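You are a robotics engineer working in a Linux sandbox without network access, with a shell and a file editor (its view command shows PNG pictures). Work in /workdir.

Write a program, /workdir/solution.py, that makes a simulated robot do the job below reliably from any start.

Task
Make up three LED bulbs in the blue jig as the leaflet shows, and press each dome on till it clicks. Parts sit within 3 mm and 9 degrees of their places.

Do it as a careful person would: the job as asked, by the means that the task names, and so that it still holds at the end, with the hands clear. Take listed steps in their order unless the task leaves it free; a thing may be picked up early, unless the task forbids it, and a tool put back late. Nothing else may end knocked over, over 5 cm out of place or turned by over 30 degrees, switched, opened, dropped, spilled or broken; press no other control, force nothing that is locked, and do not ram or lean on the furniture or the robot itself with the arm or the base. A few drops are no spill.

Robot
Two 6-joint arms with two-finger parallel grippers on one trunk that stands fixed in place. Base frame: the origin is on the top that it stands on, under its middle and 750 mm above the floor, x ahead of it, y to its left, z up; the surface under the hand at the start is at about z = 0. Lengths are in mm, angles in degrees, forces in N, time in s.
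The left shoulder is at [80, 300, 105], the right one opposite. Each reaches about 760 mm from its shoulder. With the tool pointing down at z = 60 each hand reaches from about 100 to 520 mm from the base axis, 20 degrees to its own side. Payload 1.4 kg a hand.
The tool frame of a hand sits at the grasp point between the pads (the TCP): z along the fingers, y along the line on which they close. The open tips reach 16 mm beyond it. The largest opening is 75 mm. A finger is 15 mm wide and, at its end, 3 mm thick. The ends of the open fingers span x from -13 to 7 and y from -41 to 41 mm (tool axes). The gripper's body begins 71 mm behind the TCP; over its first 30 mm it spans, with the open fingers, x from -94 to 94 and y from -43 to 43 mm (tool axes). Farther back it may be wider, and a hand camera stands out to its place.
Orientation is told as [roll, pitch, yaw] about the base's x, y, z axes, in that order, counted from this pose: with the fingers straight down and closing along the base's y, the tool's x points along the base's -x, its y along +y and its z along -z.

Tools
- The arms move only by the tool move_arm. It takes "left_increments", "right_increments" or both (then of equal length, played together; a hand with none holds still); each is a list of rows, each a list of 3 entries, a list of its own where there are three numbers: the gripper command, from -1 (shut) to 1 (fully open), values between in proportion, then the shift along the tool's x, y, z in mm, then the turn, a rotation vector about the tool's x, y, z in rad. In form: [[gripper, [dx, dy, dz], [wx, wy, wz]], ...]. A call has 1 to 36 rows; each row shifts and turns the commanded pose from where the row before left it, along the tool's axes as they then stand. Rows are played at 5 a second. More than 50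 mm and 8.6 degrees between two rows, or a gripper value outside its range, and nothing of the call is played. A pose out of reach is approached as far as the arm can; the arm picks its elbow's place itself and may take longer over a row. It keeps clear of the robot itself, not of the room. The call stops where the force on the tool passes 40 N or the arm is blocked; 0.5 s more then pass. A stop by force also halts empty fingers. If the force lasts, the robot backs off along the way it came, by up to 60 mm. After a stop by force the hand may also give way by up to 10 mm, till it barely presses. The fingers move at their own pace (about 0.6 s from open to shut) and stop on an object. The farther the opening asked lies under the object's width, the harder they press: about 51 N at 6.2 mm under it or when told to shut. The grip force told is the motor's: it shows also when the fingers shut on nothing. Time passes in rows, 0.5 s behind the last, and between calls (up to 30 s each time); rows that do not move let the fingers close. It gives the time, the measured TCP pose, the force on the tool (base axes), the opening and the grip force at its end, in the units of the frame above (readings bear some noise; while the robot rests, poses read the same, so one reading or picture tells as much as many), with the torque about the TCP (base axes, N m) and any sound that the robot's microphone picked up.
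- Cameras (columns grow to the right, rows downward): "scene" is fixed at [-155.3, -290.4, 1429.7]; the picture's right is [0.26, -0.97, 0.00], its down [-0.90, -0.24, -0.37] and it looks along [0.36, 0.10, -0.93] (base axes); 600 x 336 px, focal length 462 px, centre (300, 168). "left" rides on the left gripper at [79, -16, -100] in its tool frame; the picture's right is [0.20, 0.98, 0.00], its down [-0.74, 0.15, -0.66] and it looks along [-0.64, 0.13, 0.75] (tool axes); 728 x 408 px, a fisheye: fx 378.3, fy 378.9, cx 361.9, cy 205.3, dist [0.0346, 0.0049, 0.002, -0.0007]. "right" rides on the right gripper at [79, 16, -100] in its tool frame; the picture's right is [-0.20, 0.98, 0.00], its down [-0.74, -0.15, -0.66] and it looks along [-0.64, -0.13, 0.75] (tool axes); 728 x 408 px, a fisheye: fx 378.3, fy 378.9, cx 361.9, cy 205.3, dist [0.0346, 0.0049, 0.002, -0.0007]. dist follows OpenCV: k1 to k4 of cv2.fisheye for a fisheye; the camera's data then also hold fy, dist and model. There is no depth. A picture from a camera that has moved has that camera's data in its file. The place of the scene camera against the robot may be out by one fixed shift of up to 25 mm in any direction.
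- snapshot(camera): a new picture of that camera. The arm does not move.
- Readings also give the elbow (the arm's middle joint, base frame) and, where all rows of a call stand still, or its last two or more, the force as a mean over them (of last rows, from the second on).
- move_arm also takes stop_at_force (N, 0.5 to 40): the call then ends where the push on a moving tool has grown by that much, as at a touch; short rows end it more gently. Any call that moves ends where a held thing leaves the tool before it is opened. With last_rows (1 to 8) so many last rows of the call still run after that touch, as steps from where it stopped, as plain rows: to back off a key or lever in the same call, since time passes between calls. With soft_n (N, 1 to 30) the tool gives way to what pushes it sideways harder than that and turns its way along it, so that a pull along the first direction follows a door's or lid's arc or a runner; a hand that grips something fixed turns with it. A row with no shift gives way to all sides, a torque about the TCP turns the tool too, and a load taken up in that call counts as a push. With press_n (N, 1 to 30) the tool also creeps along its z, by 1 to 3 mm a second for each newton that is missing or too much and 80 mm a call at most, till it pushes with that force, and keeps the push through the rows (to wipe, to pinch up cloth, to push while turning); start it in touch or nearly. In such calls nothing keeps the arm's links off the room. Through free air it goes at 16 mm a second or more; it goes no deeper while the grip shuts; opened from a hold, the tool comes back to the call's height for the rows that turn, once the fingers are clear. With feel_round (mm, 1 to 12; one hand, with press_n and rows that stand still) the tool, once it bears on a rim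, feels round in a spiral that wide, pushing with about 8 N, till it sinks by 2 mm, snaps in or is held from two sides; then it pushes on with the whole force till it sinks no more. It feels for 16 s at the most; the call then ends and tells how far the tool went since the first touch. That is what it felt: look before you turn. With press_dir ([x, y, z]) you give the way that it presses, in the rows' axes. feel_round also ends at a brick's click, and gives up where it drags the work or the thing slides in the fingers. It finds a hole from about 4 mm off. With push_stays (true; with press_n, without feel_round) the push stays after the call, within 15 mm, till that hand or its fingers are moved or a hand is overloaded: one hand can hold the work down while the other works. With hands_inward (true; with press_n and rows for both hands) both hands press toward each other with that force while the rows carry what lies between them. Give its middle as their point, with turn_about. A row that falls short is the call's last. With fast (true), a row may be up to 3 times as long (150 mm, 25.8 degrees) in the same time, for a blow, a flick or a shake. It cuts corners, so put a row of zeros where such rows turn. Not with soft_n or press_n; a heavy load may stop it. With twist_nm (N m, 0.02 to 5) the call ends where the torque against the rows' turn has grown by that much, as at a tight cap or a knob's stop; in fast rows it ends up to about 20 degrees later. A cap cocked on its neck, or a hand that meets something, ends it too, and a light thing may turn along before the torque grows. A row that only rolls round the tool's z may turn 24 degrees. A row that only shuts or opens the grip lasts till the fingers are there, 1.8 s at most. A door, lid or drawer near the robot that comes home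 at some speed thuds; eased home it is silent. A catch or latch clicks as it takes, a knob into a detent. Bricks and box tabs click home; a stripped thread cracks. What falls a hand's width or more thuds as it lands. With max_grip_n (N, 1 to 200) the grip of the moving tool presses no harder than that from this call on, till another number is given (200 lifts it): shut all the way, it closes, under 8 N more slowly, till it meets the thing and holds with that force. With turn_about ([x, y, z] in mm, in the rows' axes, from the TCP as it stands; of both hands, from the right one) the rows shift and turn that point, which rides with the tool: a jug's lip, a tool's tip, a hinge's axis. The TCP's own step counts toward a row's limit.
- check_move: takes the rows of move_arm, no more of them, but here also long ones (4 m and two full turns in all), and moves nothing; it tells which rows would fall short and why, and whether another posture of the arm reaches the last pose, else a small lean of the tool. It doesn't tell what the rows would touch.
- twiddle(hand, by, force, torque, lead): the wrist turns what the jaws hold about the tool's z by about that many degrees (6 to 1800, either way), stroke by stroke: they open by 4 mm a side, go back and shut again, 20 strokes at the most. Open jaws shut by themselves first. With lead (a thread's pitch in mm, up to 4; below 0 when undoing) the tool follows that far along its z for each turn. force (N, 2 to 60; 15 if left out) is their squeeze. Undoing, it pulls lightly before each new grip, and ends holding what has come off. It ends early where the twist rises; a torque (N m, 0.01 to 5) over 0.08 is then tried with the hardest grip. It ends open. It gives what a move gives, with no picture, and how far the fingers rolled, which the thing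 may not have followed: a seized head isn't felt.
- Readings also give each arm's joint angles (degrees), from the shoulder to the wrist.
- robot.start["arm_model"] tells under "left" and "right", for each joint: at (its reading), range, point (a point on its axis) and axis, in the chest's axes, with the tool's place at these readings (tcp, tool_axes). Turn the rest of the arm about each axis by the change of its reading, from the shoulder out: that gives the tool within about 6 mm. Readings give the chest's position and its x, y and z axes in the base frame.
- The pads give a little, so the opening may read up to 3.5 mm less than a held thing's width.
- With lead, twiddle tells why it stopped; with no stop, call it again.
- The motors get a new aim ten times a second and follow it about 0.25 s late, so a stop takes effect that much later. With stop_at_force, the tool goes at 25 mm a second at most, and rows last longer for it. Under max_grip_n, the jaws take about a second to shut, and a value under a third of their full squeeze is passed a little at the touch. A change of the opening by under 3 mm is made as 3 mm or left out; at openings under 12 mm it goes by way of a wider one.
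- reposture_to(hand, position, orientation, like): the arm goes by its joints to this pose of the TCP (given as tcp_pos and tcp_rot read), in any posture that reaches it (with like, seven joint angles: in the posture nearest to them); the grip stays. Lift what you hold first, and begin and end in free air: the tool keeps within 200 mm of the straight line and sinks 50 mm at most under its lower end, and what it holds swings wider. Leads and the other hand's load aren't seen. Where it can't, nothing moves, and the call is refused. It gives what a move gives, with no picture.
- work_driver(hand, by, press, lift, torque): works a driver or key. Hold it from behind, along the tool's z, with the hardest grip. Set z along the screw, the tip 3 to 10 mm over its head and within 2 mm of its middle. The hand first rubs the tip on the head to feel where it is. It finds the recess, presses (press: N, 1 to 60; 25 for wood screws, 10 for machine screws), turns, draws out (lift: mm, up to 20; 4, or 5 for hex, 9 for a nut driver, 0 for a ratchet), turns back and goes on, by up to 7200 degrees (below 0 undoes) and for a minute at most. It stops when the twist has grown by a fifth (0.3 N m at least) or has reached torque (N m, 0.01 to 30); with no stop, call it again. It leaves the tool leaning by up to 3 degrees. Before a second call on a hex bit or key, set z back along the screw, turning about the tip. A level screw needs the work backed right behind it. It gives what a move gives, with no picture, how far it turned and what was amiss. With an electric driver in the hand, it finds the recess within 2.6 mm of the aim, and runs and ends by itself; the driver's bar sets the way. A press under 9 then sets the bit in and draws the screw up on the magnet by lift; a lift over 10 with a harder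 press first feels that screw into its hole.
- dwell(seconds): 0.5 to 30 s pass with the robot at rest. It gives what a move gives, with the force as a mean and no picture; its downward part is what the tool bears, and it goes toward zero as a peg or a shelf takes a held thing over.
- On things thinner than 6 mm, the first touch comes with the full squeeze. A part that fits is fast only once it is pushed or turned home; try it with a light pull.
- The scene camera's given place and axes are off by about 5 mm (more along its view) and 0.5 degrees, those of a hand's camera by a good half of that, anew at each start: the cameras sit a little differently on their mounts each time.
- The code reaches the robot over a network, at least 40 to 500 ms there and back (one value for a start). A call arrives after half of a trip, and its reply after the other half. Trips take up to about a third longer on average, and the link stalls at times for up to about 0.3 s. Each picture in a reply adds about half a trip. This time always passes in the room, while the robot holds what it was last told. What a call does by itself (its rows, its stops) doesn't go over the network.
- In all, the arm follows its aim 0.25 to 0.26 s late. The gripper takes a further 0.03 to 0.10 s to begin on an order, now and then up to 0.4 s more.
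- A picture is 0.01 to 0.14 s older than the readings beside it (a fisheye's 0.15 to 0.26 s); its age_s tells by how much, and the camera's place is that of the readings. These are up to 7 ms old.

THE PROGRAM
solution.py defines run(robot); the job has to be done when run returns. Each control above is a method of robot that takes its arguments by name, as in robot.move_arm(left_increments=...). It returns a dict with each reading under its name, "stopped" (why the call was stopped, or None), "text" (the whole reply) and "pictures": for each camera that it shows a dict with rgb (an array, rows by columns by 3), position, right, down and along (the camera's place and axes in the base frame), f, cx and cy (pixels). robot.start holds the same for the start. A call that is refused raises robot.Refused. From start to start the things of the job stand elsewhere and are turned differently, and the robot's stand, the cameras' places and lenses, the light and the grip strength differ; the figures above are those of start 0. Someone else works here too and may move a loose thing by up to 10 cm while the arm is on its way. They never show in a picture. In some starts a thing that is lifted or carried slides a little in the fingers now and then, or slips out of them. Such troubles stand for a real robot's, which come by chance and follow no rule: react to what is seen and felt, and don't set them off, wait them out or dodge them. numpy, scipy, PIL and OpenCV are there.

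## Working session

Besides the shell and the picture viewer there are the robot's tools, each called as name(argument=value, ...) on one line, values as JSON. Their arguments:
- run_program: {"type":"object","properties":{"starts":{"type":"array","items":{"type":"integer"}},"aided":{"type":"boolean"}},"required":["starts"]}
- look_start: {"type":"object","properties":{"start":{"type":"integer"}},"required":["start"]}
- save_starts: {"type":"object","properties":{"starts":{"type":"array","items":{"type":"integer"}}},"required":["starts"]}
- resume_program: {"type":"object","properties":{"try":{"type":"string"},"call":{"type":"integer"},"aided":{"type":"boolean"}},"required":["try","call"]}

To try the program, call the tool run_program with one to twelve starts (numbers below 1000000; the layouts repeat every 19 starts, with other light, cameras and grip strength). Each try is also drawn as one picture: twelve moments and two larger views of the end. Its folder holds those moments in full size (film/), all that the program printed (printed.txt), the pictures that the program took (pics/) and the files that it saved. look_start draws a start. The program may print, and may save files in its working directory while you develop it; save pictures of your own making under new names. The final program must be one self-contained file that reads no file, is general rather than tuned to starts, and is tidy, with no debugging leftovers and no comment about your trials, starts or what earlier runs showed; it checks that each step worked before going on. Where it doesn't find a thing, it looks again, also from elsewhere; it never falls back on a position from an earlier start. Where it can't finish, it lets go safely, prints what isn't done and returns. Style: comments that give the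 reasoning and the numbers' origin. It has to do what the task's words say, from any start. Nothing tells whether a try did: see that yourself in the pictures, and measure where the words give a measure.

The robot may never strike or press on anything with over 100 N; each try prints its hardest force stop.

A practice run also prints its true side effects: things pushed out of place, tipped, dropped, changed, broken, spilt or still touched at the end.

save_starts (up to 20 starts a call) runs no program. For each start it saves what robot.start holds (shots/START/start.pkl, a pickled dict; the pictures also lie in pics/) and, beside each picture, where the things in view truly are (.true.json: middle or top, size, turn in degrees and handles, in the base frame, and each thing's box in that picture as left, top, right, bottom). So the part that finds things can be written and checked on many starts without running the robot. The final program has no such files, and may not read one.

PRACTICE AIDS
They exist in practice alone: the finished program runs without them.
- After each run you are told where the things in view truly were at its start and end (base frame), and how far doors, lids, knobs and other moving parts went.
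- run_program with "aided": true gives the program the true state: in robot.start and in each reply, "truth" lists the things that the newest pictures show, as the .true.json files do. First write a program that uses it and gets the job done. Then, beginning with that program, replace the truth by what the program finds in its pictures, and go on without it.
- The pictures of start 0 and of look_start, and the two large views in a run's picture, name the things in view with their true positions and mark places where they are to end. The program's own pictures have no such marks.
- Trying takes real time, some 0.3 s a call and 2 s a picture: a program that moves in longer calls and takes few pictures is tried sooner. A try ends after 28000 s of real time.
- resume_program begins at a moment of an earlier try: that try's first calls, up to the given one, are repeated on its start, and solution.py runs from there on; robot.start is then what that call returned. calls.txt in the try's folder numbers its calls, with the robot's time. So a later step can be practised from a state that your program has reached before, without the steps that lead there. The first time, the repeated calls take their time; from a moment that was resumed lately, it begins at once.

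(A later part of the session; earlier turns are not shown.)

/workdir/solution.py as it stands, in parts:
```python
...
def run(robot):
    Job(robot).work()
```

View /tmp/v/141a.png

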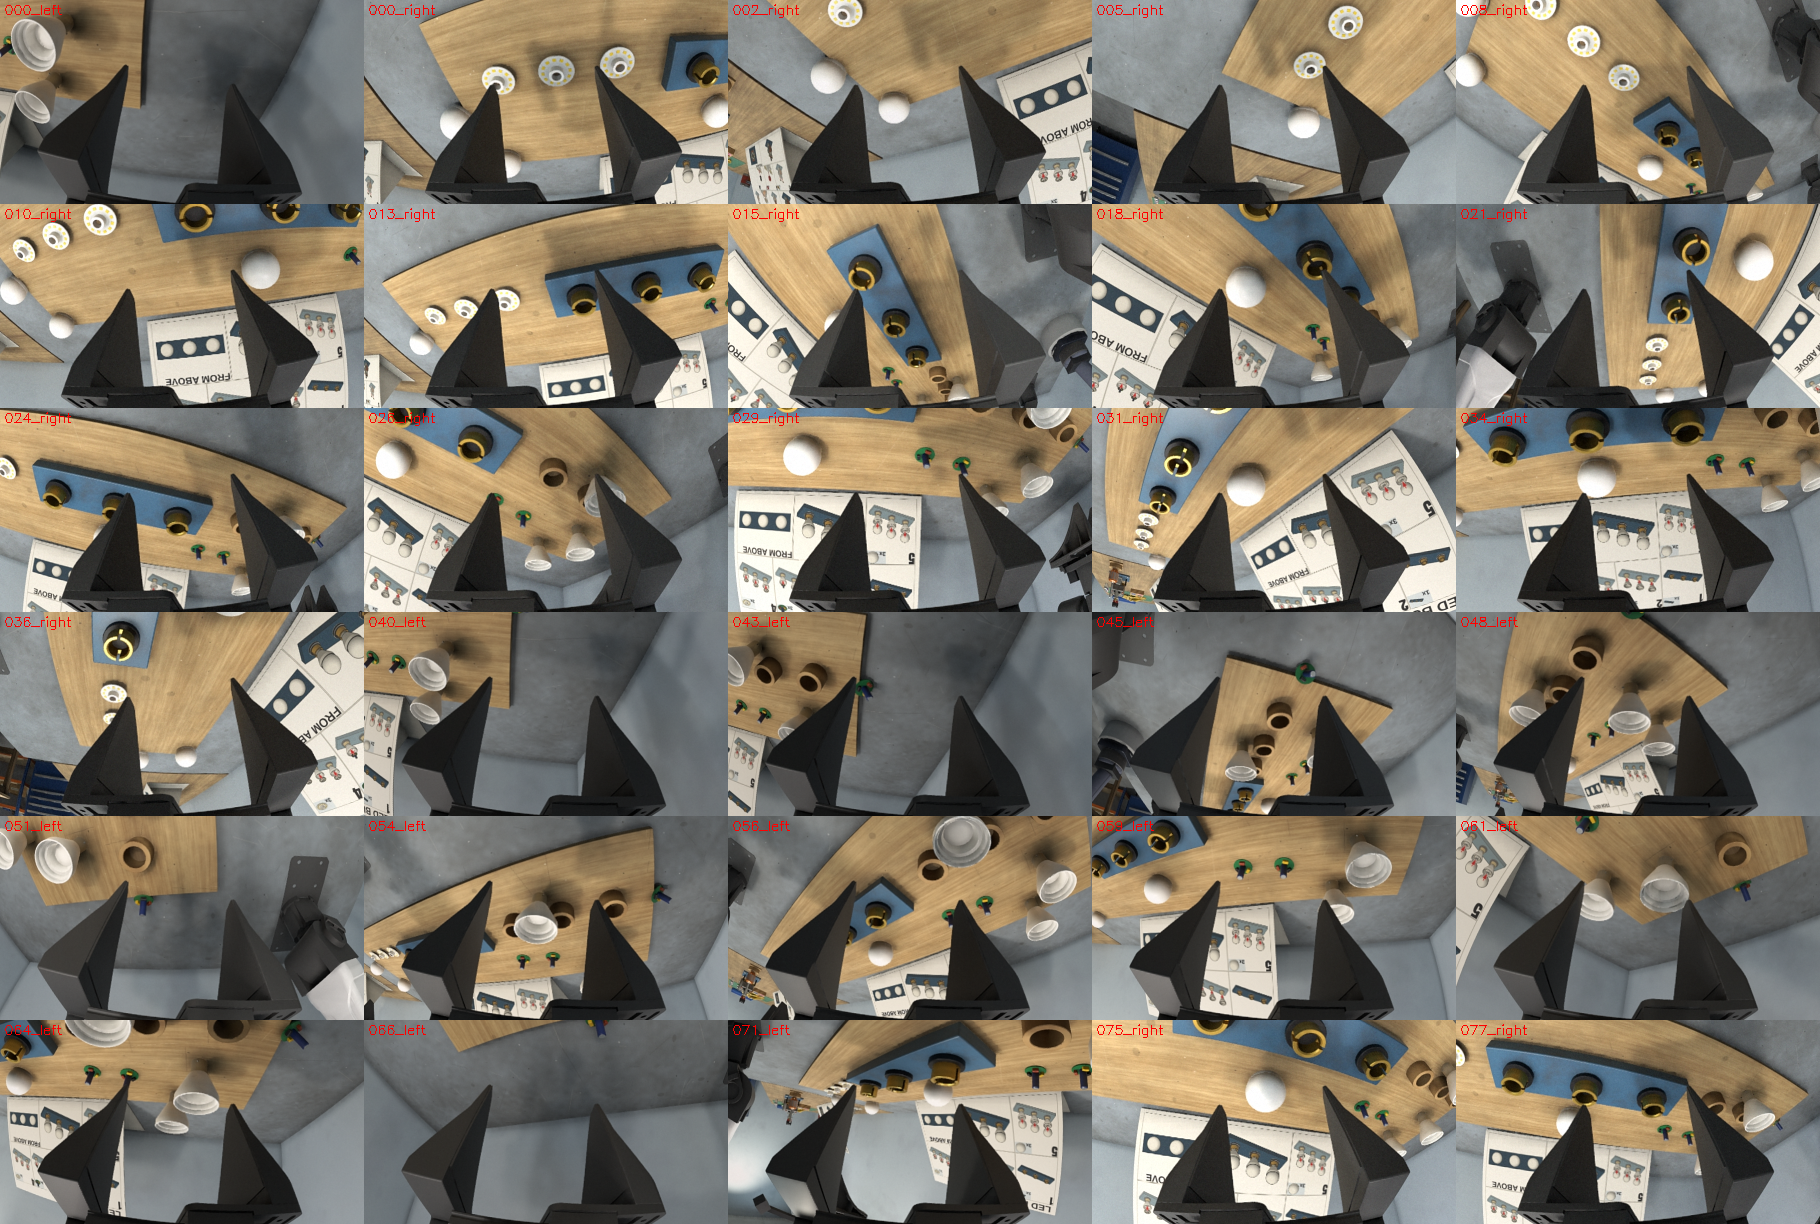

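View /tmp/v/055_start141.png

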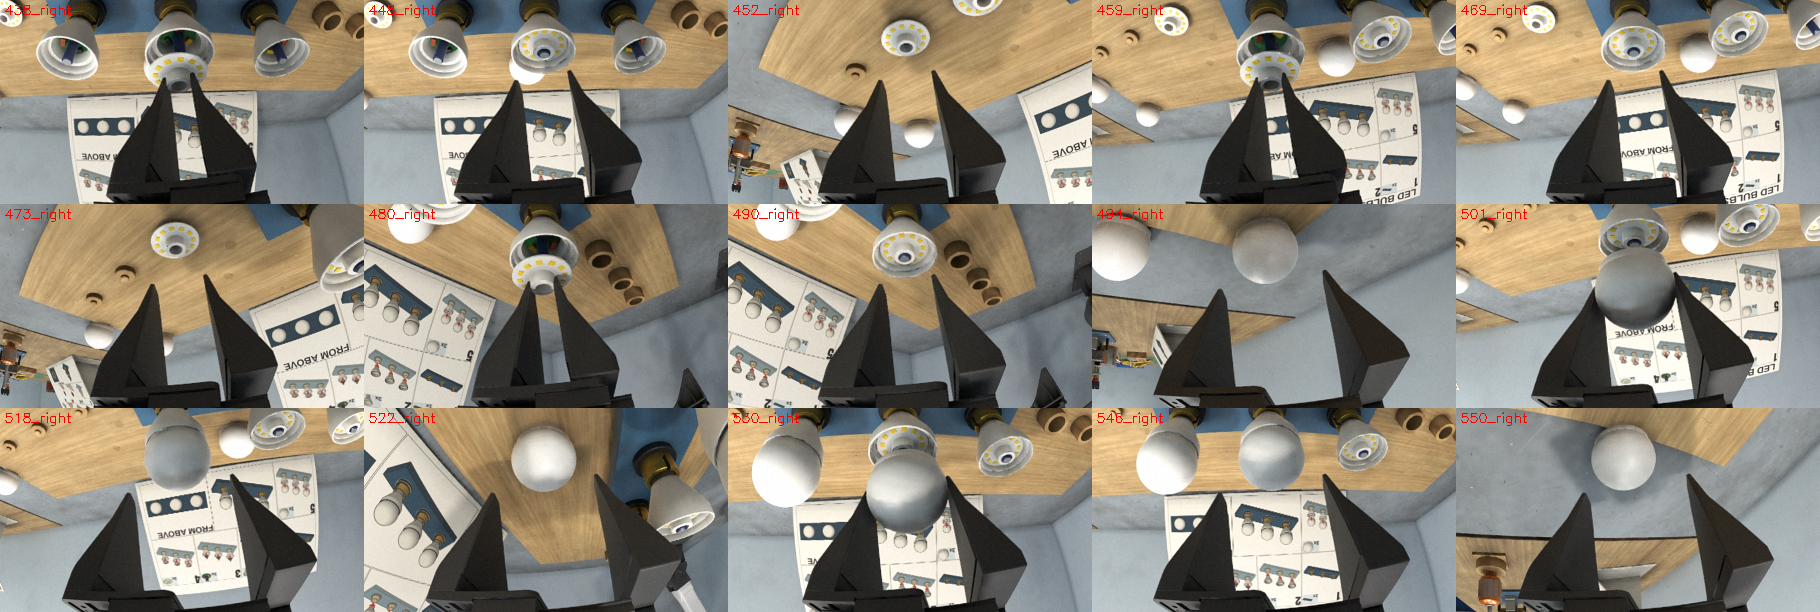

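View /tmp/v/056_start145.png

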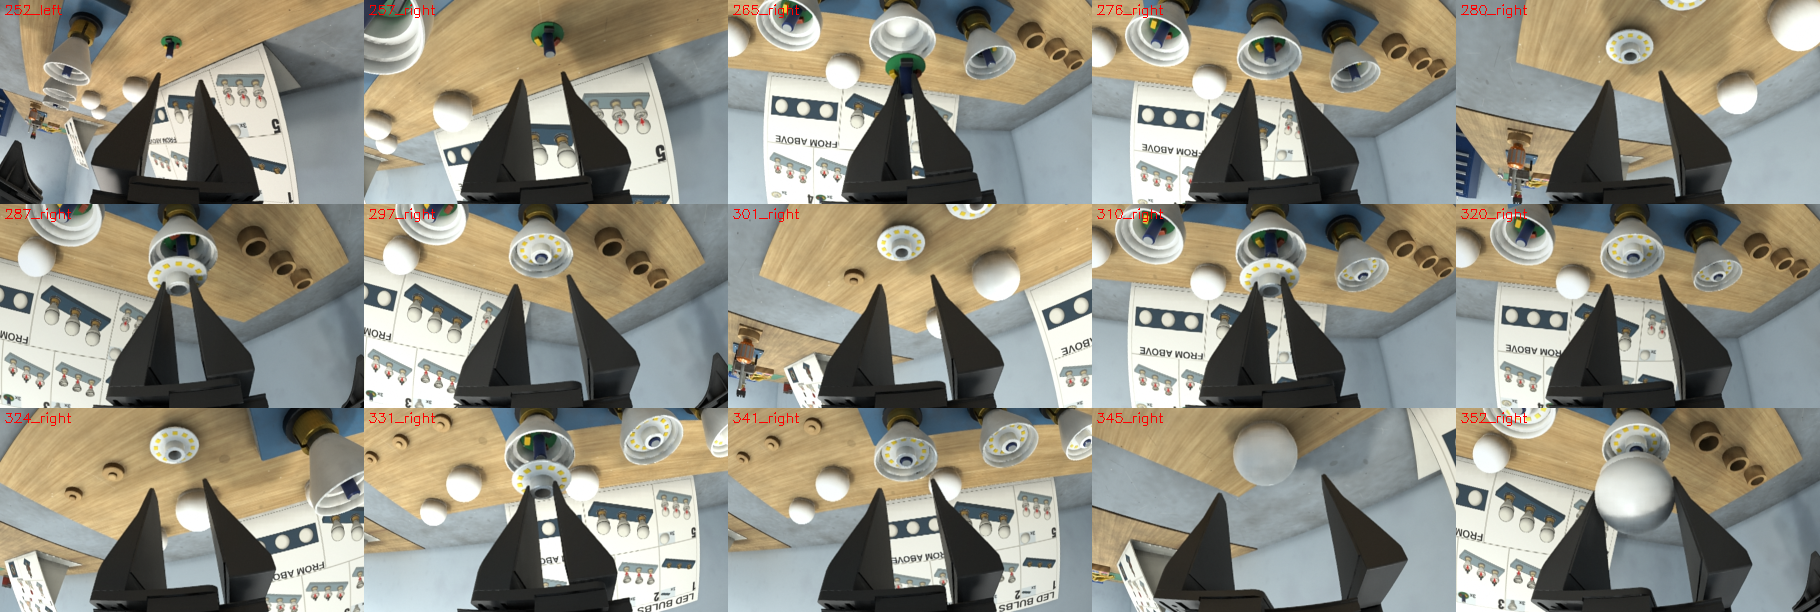

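View /tmp/v/056_start146.png

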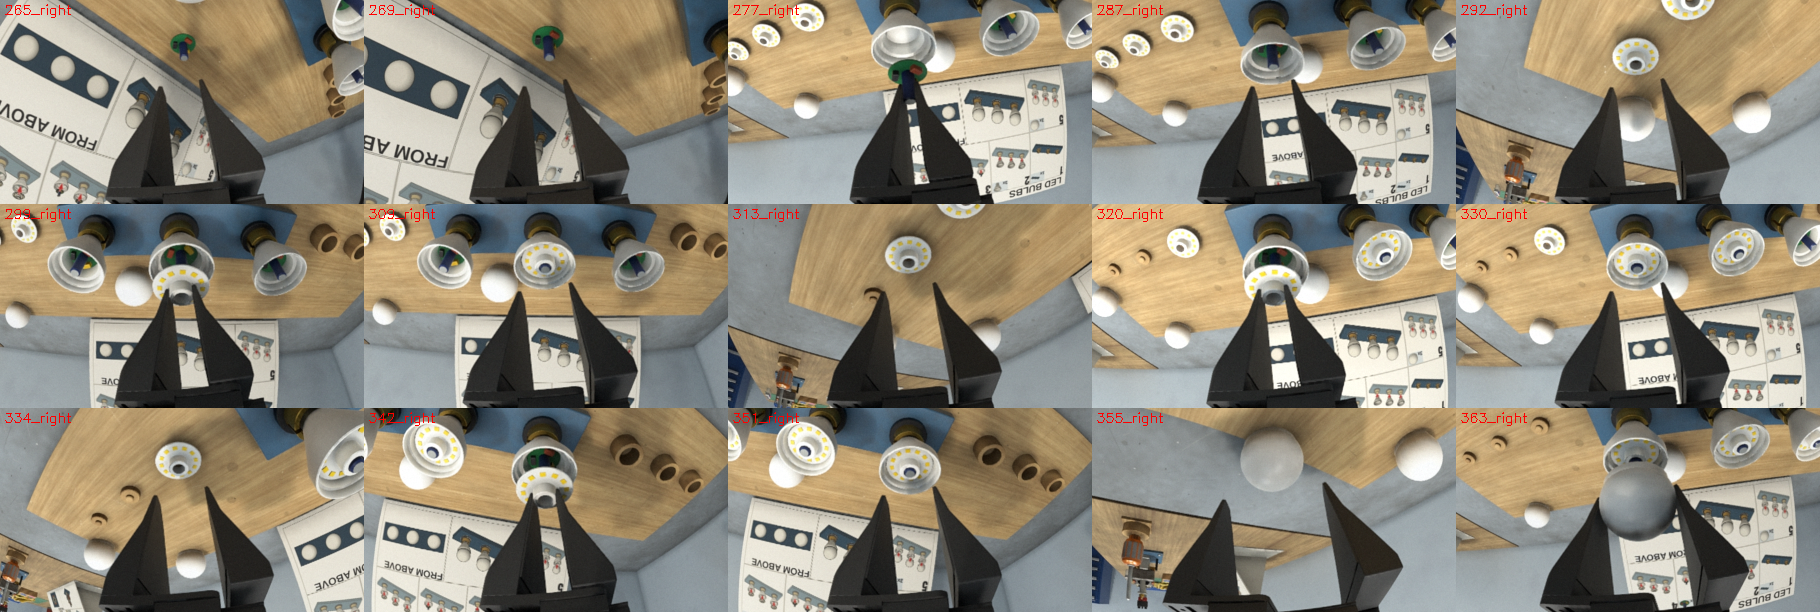

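run_program(starts=[149,150,151,152,153,154])

```text
start 149: the program ran to its end; ended at 759 s after 373 calls; force stops 0; side effects: none; picture: runs/057_start149/film.png
truly, at the start (base frame, mm): bulb housing middle [215.0, 110.0, 45.0], turned 116.0 degrees; green driver board middle [454.0, -183.0, 26.0], turned -174.0 degrees; yellow-dotted lamp plate middle [304.0, -400.0, 26.0], turned -90.0 degrees; bulb housing middle [226.0, 283.0, 20.0], turned -166.0 degrees; green driver board middle [374.0, 218.0, 26.0], turned 180.0 degrees; yellow-dotted lamp plate middle [304.0, -475.0, 26.0], turned -90.0 degrees; bulb housing middle [210.0, -7.0, 45.0], turned -40.0 degrees; green driver board middle [485.0, 139.0, 26.0], turned 163.0 degrees; yellow-dotted lamp plate middle [304.0, -550.0, 26.0], turned -90.0 degrees; opal dome middle [456.0, -312.0, 35.0], turned -169.0 degrees; opal dome middle [212.0, -306.0, 35.0], turned 75.0 degrees; opal dome middle [211.0, -439.0, 35.0], turned 167.0 degrees; bulb job board middle [359.0, -190.0, 19.0], turned -90.0 degrees; blue bulb jig middle [314.0, -190.0, 35.0], turned -90.0 degrees; bulb leaflet middle [626.0, -234.0, 133.0], turned -89.0 degrees
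truly, at the end (base frame, mm): bulb housing middle [314.0, -95.0, 73.0], turned 89.0 degrees; green driver board middle [314.0, -285.0, 94.0], turned 140.0 degrees; bulb housing middle [314.0, -190.0, 73.0], turned -91.0 degrees; green driver board middle [314.0, -94.0, 94.0], turned 129.0 degrees; bulb housing middle [314.0, -285.0, 73.0], turned -93.0 degrees; green driver board middle [315.0, -190.0, 94.0], turned 91.0 degrees; opal dome middle [314.0, -190.0, 123.0], turned -109.0 degrees; opal dome middle [314.0, -95.0, 123.0], turned 59.0 degrees; opal dome middle [314.0, -285.0, 123.0], turned -119.0 degrees; blue bulb jig middle [314.0, -190.0, 35.0], turned -90.0 degrees; bulb job board middle [359.0, -190.0, 19.0], turned -90.0 degrees; bulb leaflet middle [626.0, -234.0, 133.0], turned -89.0 degrees

start 150: the program ran to its end; ended at 756 s after 328 calls; force stops 0; side effects: none; picture: runs/057_start150/film.png
truly, at the start (base frame, mm): bulb housing middle [164.0, 63.0, 45.0], turned -64.0 degrees; green driver board middle [389.0, 191.0, 26.0], turned -45.0 degrees; yellow-dotted lamp plate middle [254.0, -200.0, 26.0], turned -90.0 degrees; bulb housing middle [177.0, 224.0, 45.0], turned 178.0 degrees; green driver board middle [346.0, 248.0, 26.0], turned -29.0 degrees; yellow-dotted lamp plate middle [254.0, -275.0, 26.0], turned -90.0 degrees; bulb housing middle [333.0, 465.0, 33.0], turned 167.0 degrees; green driver board middle [252.0, 448.0, 26.0], turned 16.0 degrees; yellow-dotted lamp plate middle [254.0, -350.0, 26.0], turned -90.0 degrees; opal dome middle [371.0, -57.0, 35.0], turned -172.0 degrees; opal dome middle [282.0, -423.0, 35.0], turned -102.0 degrees; bulb job board middle [309.0, 10.0, 19.0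], turned -90.0 degrees; bulb leaflet middle [582.0, 22.0, 133.0], turned -91.0 degrees; blue bulb jig middle [264.0, 10.0, 35.0], turned -90.0 degrees
truly, at the end (base frame, mm): bulb housing middle [264.0, -85.0, 73.0], turned -88.0 degrees; bulb housing middle [264.0, 10.0, 73.0], turned 88.0 degrees; bulb housing middle [264.0, 105.0, 73.0], turned 87.0 degrees; opal dome middle [264.0, 105.0, 123.0], turned -142.0 degrees; opal dome middle [264.0, 10.0, 123.0], turned -13.0 degrees; opal dome middle [264.0, -85.0, 123.0], turned 10.0 degrees; blue bulb jig middle [264.0, 10.0, 35.0], turned -90.0 degrees; bulb job board middle [309.0, 10.0, 19.0], turned -90.0 degrees; bulb leaflet middle [582.0, 22.0, 133.0], turned -91.0 degrees; new armature middle [169.0, -710.0, 78.0], turned -90.0 degrees
truly, parts that move: mailer left front ear turns from 90 (shut) to 0 (open) degrees: -0 at the start, -0 to -0 on the way, -0 at the end; mailer front wall turns from 90 (shut) to 0 (open) degrees: 0 at the start, 0 to 0 on the way, 0 at the end; mailer right front ear turns from 90 (shut) to 0 (open) degrees: -0 at the start, -0 to -0 on the way, -0 at the end

start 151: the program ran to its end; ended at 773 s after 372 calls; force stops 0; side effects: none; picture: runs/057_start151/film.png
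truly, at the start (base frame, mm): bulb housing middle [454.0, 147.0, 45.0], turned 149.0 degrees; green driver board middle [392.0, -153.0, 26.0], turned -180.0 degrees; yellow-dotted lamp plate middle [304.0, -350.0, 26.0], turned -90.0 degrees; bulb housing middle [229.0, -113.0, 45.0], turned -83.0 degrees; green driver board middle [231.0, -45.0, 26.0], turned 109.0 degrees; yellow-dotted lamp plate middle [304.0, -425.0, 26.0], turned -90.0 degrees; bulb housing middle [241.0, 214.0, 45.0], turned 170.0 degrees; green driver board middle [303.0, 314.0, 19.0], turned 12.0 degrees; yellow-dotted lamp plate middle [304.0, -500.0, 26.0], turned -90.0 degrees; opal dome middle [469.0, -208.0, 35.0], turned 43.0 degrees; opal dome middle [369.0, -599.0, 29.0], turned -159.0 degrees; opal dome middle [465.0, -516.0, 35.0], turned 136.0 degrees; blue bulb jig middle [314.0, -140.0, 35.0], turned -90.0 degrees; bulb job board middle [359.0, -140.0, 19.0], turned -90.0 degrees; new armature middle [219.0, -860.0, 78.0], turned -90.0 degrees; wooden armature block middle [219.0, -860.0, 12.0], turned -90.0 degrees
truly, at the end (base frame, mm): bulb housing middle [314.0, -140.0, 73.0], turned 90.0 degrees; green driver board middle [314.0, -235.0, 94.0], turned 178.0 degrees; yellow-dotted lamp plate middle [315.0, -235.0, 99.0], turned -54.0 degrees; bulb housing middle [314.0, -235.0, 73.0], turned -93.0 degrees; green driver board middle [314.0, -140.0, 94.0], turned 107.0 degrees; yellow-dotted lamp plate middle [314.0, -45.0, 99.0], turned -23.0 degrees; bulb housing middle [314.0, -45.0, 73.0], turned 90.0 degrees; green driver board middle [314.0, -45.0, 94.0], turned -77.0 degrees; yellow-dotted lamp plate middle [314.0, -140.0, 99.0], turned -12.0 degrees; opal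 dome middle [314.0, -45.0, 123.0], turned 30.0 degrees; opal dome middle [314.0, -235.0, 123.0], turned -102.0 degrees; opal dome middle [314.0, -140.0, 123.0], turned -162.0 degrees; blue bulb jig middle [314.0, -140.0, 35.0], turned -90.0 degrees; bulb job board middle [359.0, -140.0, 19.0], turned -90.0 degrees; bulb leaflet middle [630.0, -133.0, 133.0], turned -91.0 degrees

start 152: the program ran to its end; ended at 739 s after 353 calls; force stops 0; side effects: none; picture: runs/057_start152/film.png
truly, at the start (base frame, mm): bulb housing middle [219.0, 10.0, 45.0], turned -36.0 degrees; green driver board middle [485.0, 31.0, 26.0], turned -47.0 degrees; yellow-dotted lamp plate middle [304.0, -400.0, 26.0], turned -90.0 degrees; bulb housing middle [484.0, 147.0, 45.0], turned 123.0 degrees; green driver board middle [244.0, -104.0, 26.0], turned -107.0 degrees; yellow-dotted lamp plate middle [304.0, -475.0, 26.0], turned -90.0 degrees; bulb housing middle [405.0, 246.0, 45.0], turned 159.0 degrees; green driver board middle [229.0, 237.0, 26.0], turned 66.0 degrees; yellow-dotted lamp plate middle [304.0, -550.0, 26.0], turned -90.0 degrees; opal dome middle [430.0, -220.0, 35.0], turned -148.0 degrees; opal dome middle [436.0, -542.0, 35.0], turned 166.0 degrees; opal dome middle [366.0, -629.0, 35.0], turned 64.0 degrees; bulb job board middle [359.0, -190.0, 19.0], turned -90.0 degrees; blue bulb jig middle [314.0, -190.0, 35.0], turned -90.0 degrees; bulb leaflet middle [626.0, -209.0, 133.0], turned -90.0 degrees
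truly, at the end (base frame, mm): bulb housing middle [314.0, -285.0, 73.0], turned -90.0 degrees; green driver board middle [314.0, -284.0, 94.0], turned -73.0 degrees; yellow-dotted lamp plate middle [314.0, -285.0, 99.0], turned -67.0 degrees; bulb housing middle [314.0, -190.0, 73.0], turned 93.0 degrees; green driver board middle [314.0, -189.0, 94.0], turned -80.0 degrees; yellow-dotted lamp plate middle [314.0, -189.0, 99.0], turned -21.0 degrees; bulb housing middle [314.0, -95.0, 73.0], turned 91.0 degrees; green driver board middle [314.0, -94.0, 94.0], turned 83.0 degrees; yellow-dotted lamp plate middle [314.0, -94.0, 99.0], turned -2.0 degrees; opal dome middle [314.0, -190.0, 123.0], turned -61.0 degrees; opal dome middle [314.0, -95.0, 123.0], turned -106.0 degrees; opal dome middle [314.0, -285.0, 123.0], turned 121.0 degrees; blue bulb jig middle [314.0, -190.0, 35.0], turned -90.0 degrees; bulb job board middle [359.0, -190.0, 19.0], turned -90.0 degrees; bulb leaflet middle [626.0, -209.0, 133.0], turned -90.0 degrees

start 153: the program ran to its end; ended at 896 s after 407 calls; force stops 0; side effects: none; picture: runs/057_start153/film.png
truly, at the start (base frame, mm): bulb housing middle [234.0, 149.0, 45.0], turned 82.0 degrees; green driver board middle [341.0, -63.0, 26.0], turned 9.0 degrees; yellow-dotted lamp plate middle [254.0, -300.0, 26.0], turned -90.0 degrees; bulb housing middle [339.0, 406.0, 20.0], turned -168.0 degrees; green driver board middle [359.0, 230.0, 26.0], turned 106.0 degrees; yellow-dotted lamp plate middle [254.0, -375.0, 26.0], turned -90.0 degrees; bulb housing middle [456.0, 193.0, 45.0], turned -64.0 degrees; green driver board middle [156.0, 270.0, 26.0], turned -175.0 degrees; yellow-dotted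 lamp plate middle [254.0, -450.0, 26.0], turned -90.0 degrees; opal dome middle [426.0, -179.0, 35.0], turned -16.0 degrees; opal dome middle [338.0, -335.0, 35.0], turned 50.0 degrees; opal dome middle [336.0, -524.0, 35.0], turned 40.0 degrees; bulb job board middle [309.0, -90.0, 19.0], turned -90.0 degrees; blue bulb jig middle [264.0, -90.0, 35.0], turned -90.0 degrees; bulb leaflet middle [577.0, -101.0, 133.0], turned -91.0 degrees
truly, at the end (base frame, mm): bulb housing middle [264.0, -90.0, 73.0], turned 89.0 degrees; bulb housing middle [264.0, -185.0, 73.0], turned -91.0 degrees; bulb housing middle [264.0, 5.0, 73.0], turned -93.0 degrees; opal dome middle [264.0, 5.0, 123.0], turned -15.0 degrees; opal dome middle [264.0, -90.0, 123.0], turned 110.0 degrees; opal dome middle [264.0, -185.0, 123.0], turned 116.0 degrees; blue bulb jig middle [264.0, -90.0, 35.0], turned -90.0 degrees; bulb job board middle [309.0, -90.0, 19.0], turned -90.0 degrees; bulb leaflet middle [577.0, -101.0, 133.0], turned -91.0 degrees
Setback: the dome is not where it was

start 154: the program ran to its end; ended at 834 s after 378 calls; force stops 0; side effects: none; picture: runs/057_start154/film.png
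truly, at the start (base frame, mm): bulb housing middle [418.0, 254.0, 45.0], turned 48.0 degrees; green driver board middle [417.0, -48.0, 26.0], turned 34.0 degrees; yellow-dotted lamp plate middle [304.0, -300.0, 26.0], turned -90.0 degrees; bulb housing middle [221.0, 131.0, 45.0], turned -58.0 degrees; green driver board middle [384.0, 163.0, 26.0], turned 160.0 degrees; yellow-dotted lamp plate middle [304.0, -375.0, 26.0], turned -90.0 degrees; bulb housing middle [276.0, 310.0, 45.0], turned 51.0 degrees; green driver board middle [422.0, 375.0, 9.0], turned 33.0 degrees; yellow-dotted lamp plate middle [304.0, -450.0, 26.0], turned -90.0 degrees; opal dome middle [466.0, -142.0, 35.0], turned -99.0 degrees; opal dome middle [376.0, -335.0, 35.0], turned 103.0 degrees; opal dome middle [492.0, -374.0, 35.0], turned -129.0 degrees; bulb job board middle [359.0, -90.0, 19.0], turned -90.0 degrees; blue bulb jig middle [314.0, -90.0, 35.0], turned -90.0 degrees; bulb leaflet middle [621.0, -90.0, 133.0], turned -90.0 degrees
truly, at the end (base frame, mm): bulb housing middle [314.0, -90.0, 73.0], turned -88.0 degrees; yellow-dotted lamp plate middle [314.0, 5.0, 99.0], turned -31.0 degrees; bulb housing middle [314.0, -185.0, 73.0], turned -93.0 degrees; yellow-dotted lamp plate middle [314.0, -90.0, 99.0], turned -29.0 degrees; bulb housing middle [314.0, 5.0, 73.0], turned 92.0 degrees; green driver board middle [314.0, -90.0, 94.0], turned 122.0 degrees; yellow-dotted lamp plate middle [315.0, -185.0, 99.0], turned -40.0 degrees; opal dome middle [314.0, -185.0, 123.0], turned -132.0 degrees; opal dome middle [314.0, -90.0, 123.0], turned 161.0 degrees; opal dome middle [314.0, 5.0, 123.0], turned -86.0 degrees; blue bulb jig middle [314.0, -90.0, 35.0], turned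 -90.0 degrees; bulb job board middle [359.0, -90.0, 19.0], turned -90.0 degrees; bulb leaflet middle [621.0, -90.0, 133.0], turned -90.0 degrees
```

```bash
cd /workdir; python3 - <<'E'
import glob,os,cv2,numpy as np
def strip(run,a,b):
    fs=sorted(glob.glob(run+'/pics/*_left.png')+glob.glob(run+'/pics/*_right.png'))
    fs=fs[len(fs)-a:len(fs)-b]
    T=[]
    for f in fs:
        im=cv2.imread(f)[0:220,80:680]
        t=cv2.resize(im,(300,110),interpolation=cv2.INTER_AREA)
        cv2.putText(t,run[-3:]+' '+os.path.basename(f)[:3],(4,104),0,0.45,(0,0,255),1)
        T.append(t)
    return np.vstack([np.hstack(T[i:i+6]) for i in range(0,len(T),6)])
for name,rs in (('a',['057_start149','057_start150','057_start153']),('b',['057_start154','056_start144','055_start138','055_start142'])):
    cv2.imwrite('/tmp/v/%s.png'%name,np.vstack([strip('runs/'+r,24,6) for r in rs]))
E
md5sum solution.py; for r in runs/05[567]_start*; do cmp -s $r/solution.py solution.py || echo differs $r; echo "$r: $(cat $r/printed.txt | tr '\n' '|')"; done
```

```text
5380596d08572805cdaafdff5c92f004  solution.py
runs/055_start137: Setback: the housing is not where it was|
runs/055_start138: 
runs/055_start139: 
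runs/055_start140: 
runs/055_start141: Setback: the driver board is not where it was|
runs/055_start142: Setback: the driver board is not where it was|
runs/055_start155: 
runs/056_start143: Setback: the housing is not where it was|
runs/056_start144: 
runs/056_start145: 
runs/056_start146: 
runs/056_start147: 
runs/056_start148: 
runs/057_start149: 
runs/057_start150: 
runs/057_start151: 
runs/057_start152: 
runs/057_start153: Setback: the dome is not where it was|
runs/057_start154: 
```

View /tmp/v/a.png

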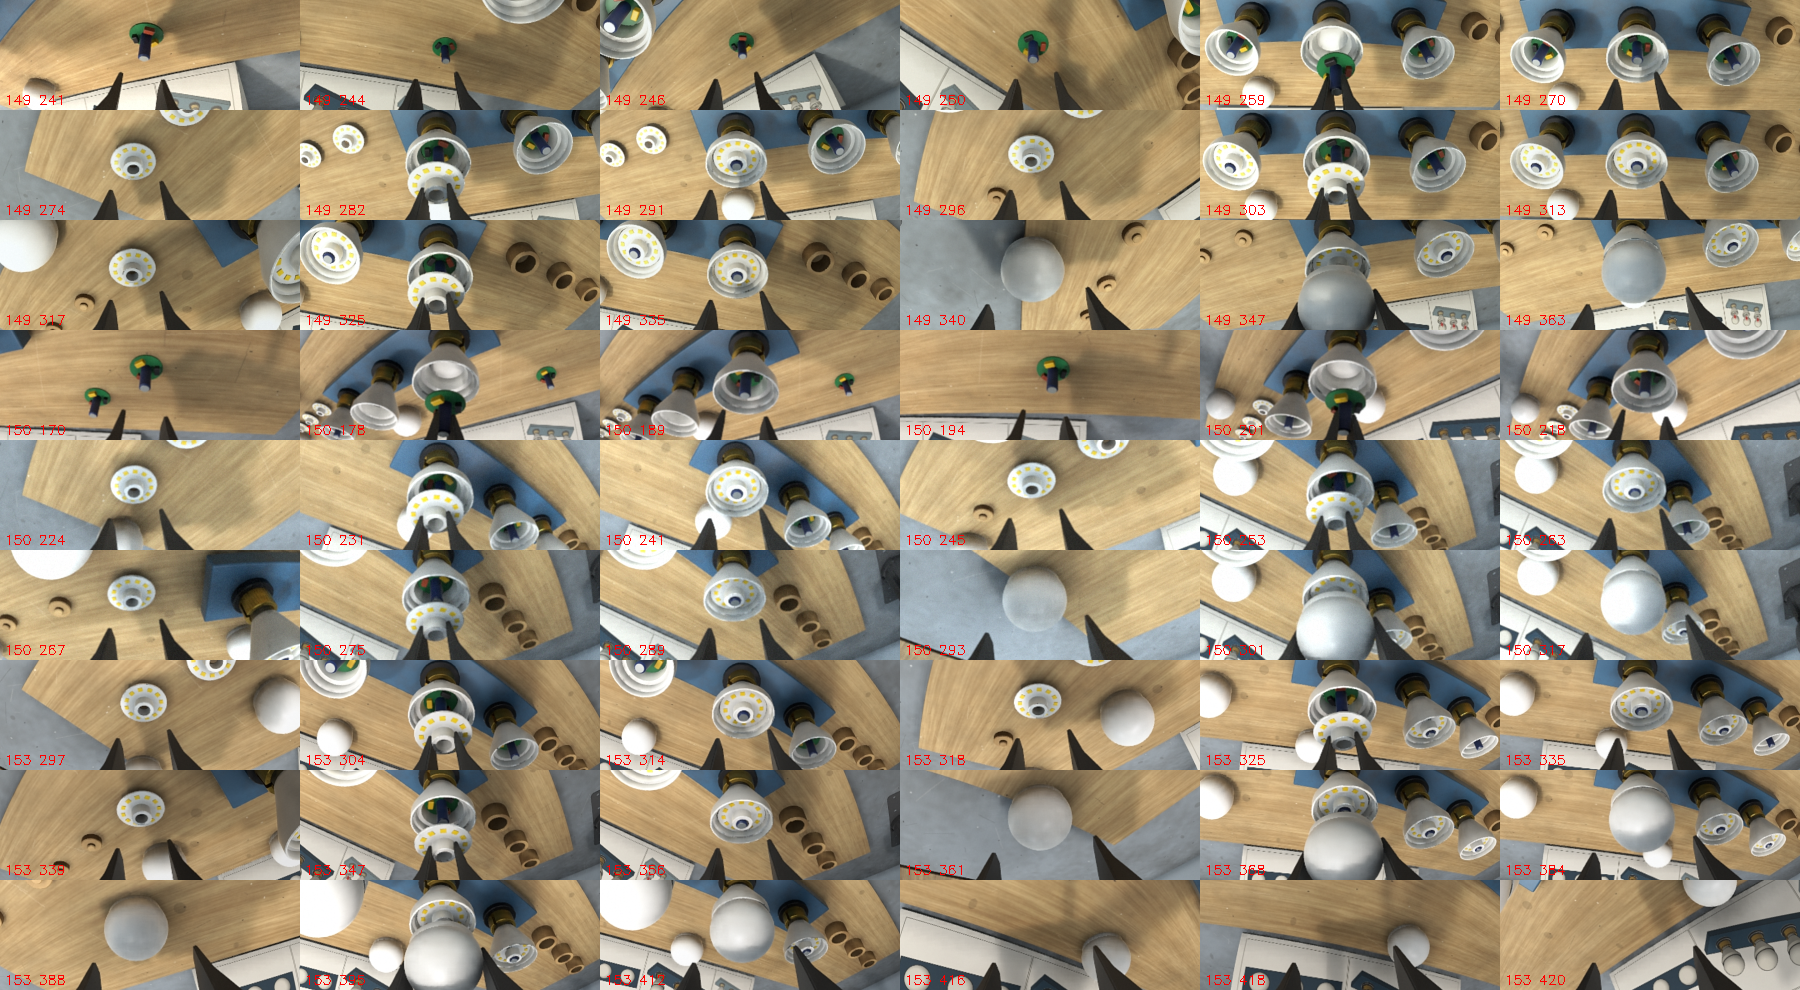

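View /tmp/v/b.png

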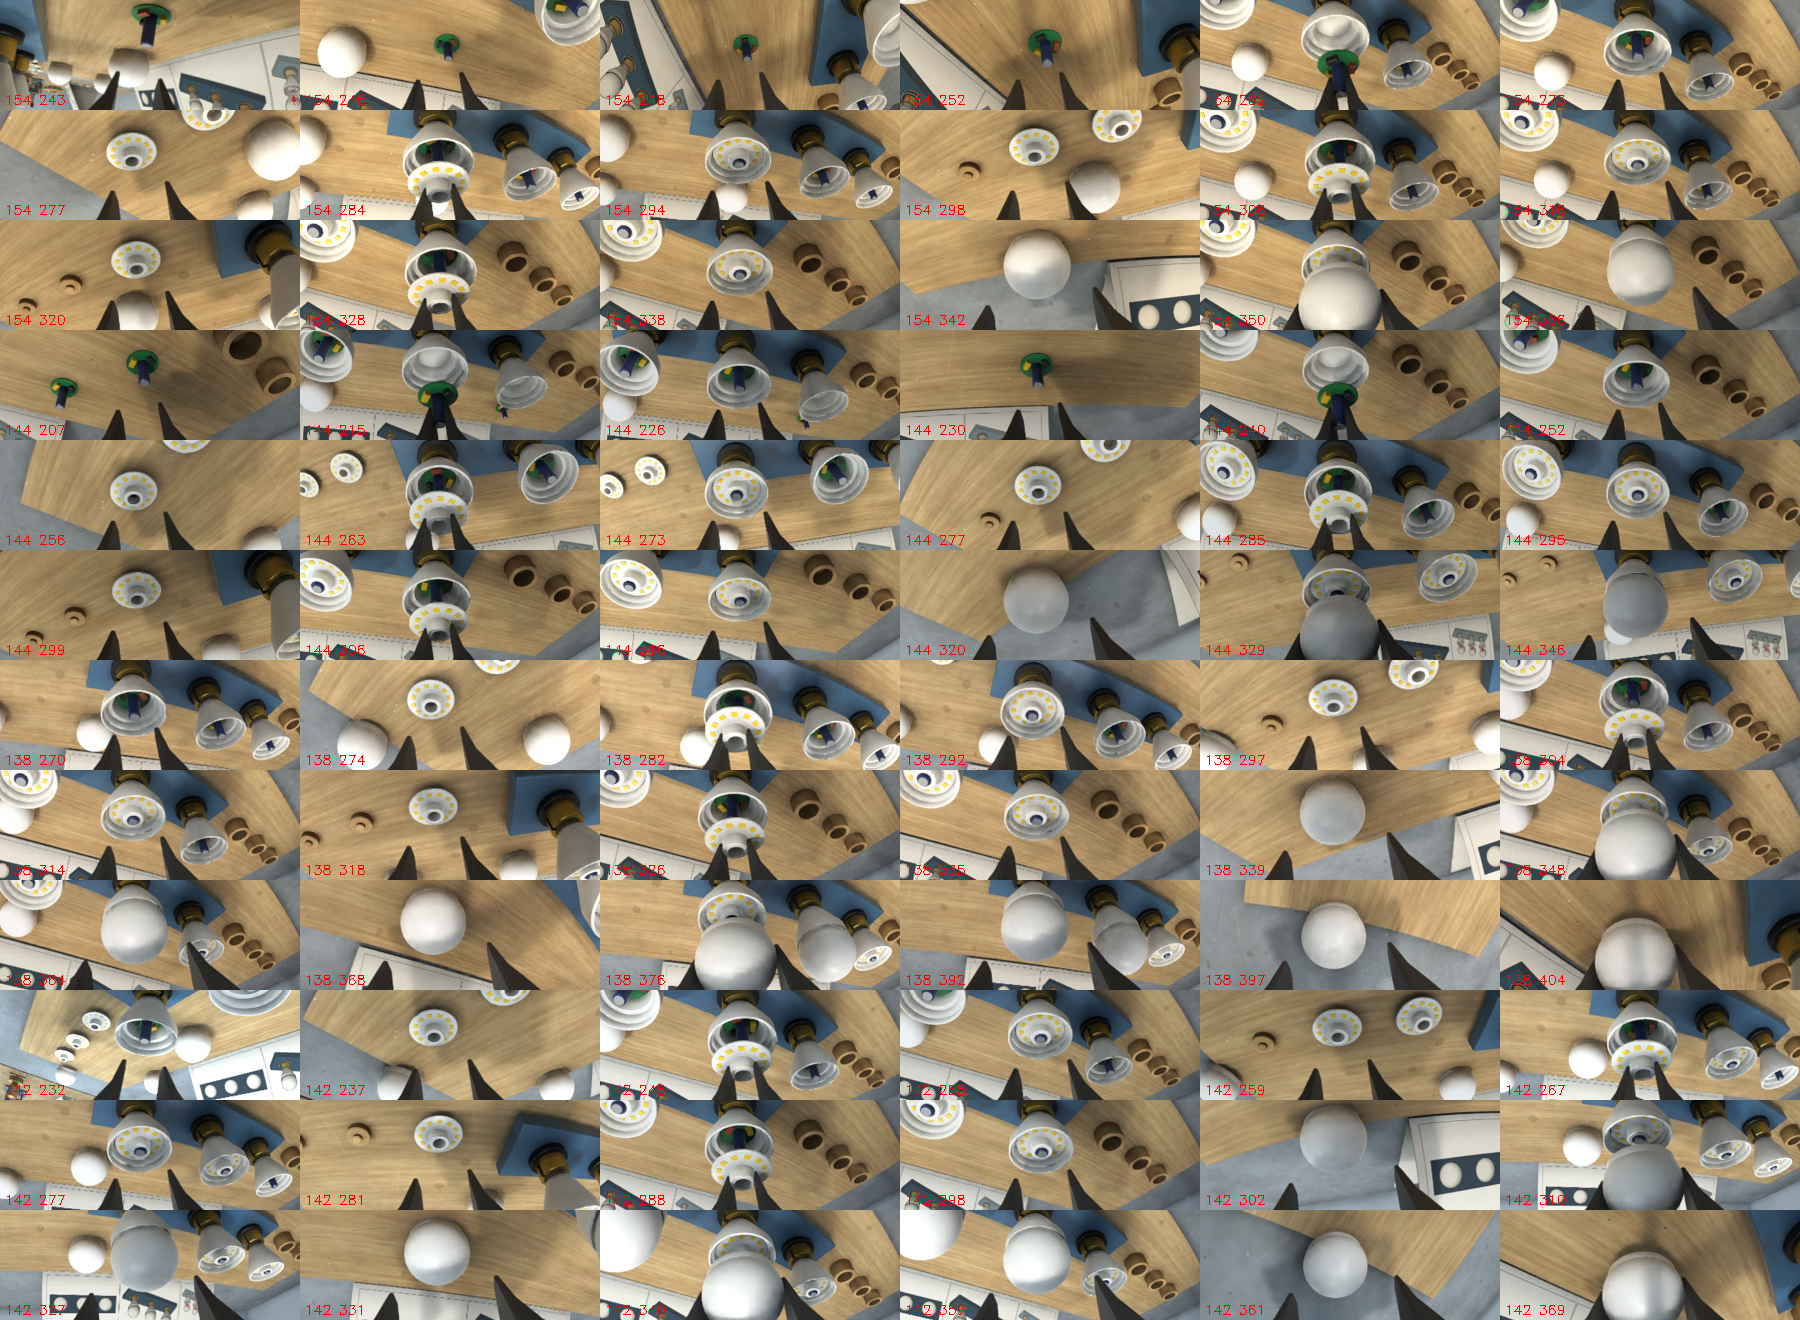

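```bash
cd /workdir && python3 dev/lint.py; echo "--- file access / truth / debug:"; grep -nE "\bopen\(|pickle|imread|imwrite|np\.load|np\.save|truth|os\.|sys\.|TODO|debug|DEBUG" solution.py; echo "--- trial talk:"; grep -niE "\b(trial|tries|practice|earlier run|start [0-9]+|layout [0-9]+|run [0-9]+)\b" solution.py; echo "--- prints:"; grep -n "print(" solution.py; echo "--- imports:"; grep -nE "^(import|from) " solution.py; sed -n 1,30p solution.py; tail -32 solution.py
```

```text
unused def run
[]
--- file access / truth / debug:
--- trial talk:
945:    tries, p = [guess], guess.T[:3, 3]
950:            tries.append(Thing(guess.shape, pose(R, guess.middle - guess.shape.height / 2 * R[:, 2])))
951:            tries[-1].T[2, 3] = lowest(guess.shape, R)
953:    for thing in tries:
956:    afloat = [bench.distance(apply(thing.T, thing.shape.skin)).min() > -5 for thing in tries]
957:    return max(((belief(thing, near, others) * ok, thing) for thing, ok in zip(tries, afloat)), key=lambda pair: pair[0])
1005:    """A step did not go as planned; the job looks again and tries anew."""
1109:    def reach(self, T, within, tries=6):
1111:        for k in range(tries):
1656:            # Rubbing would only drag the housing along, since it rocks in its holder. So the part is lifted off between tries.
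1695:        arm.reach(self.tool_for(shifted(T, HOVER * EZ)), within=3.0, tries=2)
1713:        self.arm.reach(self.tool_for(shifted(home, (self.grip.entry + HOVER) * EZ)), within=2.5, tries=3)
--- prints:
1892:            print("Setback:", mishap)
1900:            print("Not done: no bulb was made.")
1910:                print("Not done: the %s bulb lacks its %s." % (name, ", ".join(shape.name for shape in PARTS[len(bulb) - 1:])))
--- imports:
13:import re
14:from itertools import combinations, product
16:import cv2
17:import numpy as np
"""Makes up three LED bulbs in the blue jig, in the leaflet's order: housings, driver boards, lamp plates, domes.

The readings are too far off for fits with a millimetre of play, so both arms first calibrate themselves on the grain
of the wooden board. The jig and the parts are then found by laying their outlines onto the edges in the hand cameras'
pictures. Each part is looked at before it is taken, measured in the fingers, lowered by feel and looked at on its
seat; a dome counts only when it has clicked. A part that lies on its side, that no one arm can bring to a seat, or that
the bulbs would hem in is first set down elsewhere on the board. After a mishap the part is put back or searched for,
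and the step is planned anew.

Lengths are in mm, angles in degrees and forces in N. Poses are 4 x 4 matrices in the base frame.
"""

import re
from itertools import combinations, product

import cv2
import numpy as np

HANDS = ("left", "right")
EX, EY, EZ = np.eye(3)


# ---------------------------------------------------------------- geometry

def unit(v):
    v = np.asarray(v, float)
    return v / (np.linalg.norm(v, axis=-1, keepdims=True) + 1e-12)


def rotation(rotvec):
        elif carry.engaged:
            carry.let_go()
        self.carry = None

    def attempt(self, step, *arguments):
        try:
            self.recover()
            step(*arguments)
        except Mishap as mishap:
            print("Setback:", mishap)

    def work(self):
        scene = self.scene
        for higher in (0, 15, 30):
            if scene.bench is None:
                self.attempt(scene.survey, higher)
        if scene.bench is None:
            print("Not done: no bulb was made.")
            return
        for shape in PARTS:
            for _ in range(15):
                if self.seats(shape):
                    self.attempt(self.advance, shape)
        for arm in 2 * scene.arms:
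            self.attempt(scene.park, arm)
        for name, bulb in zip(("left", "middle", "right"), scene.bulbs):
            if len(bulb) <= len(PARTS):
                print("Not done: the %s bulb lacks its %s." % (name, ", ".join(shape.name for shape in PARTS[len(bulb) - 1:])))


def run(robot):
    Job(robot).work()
```

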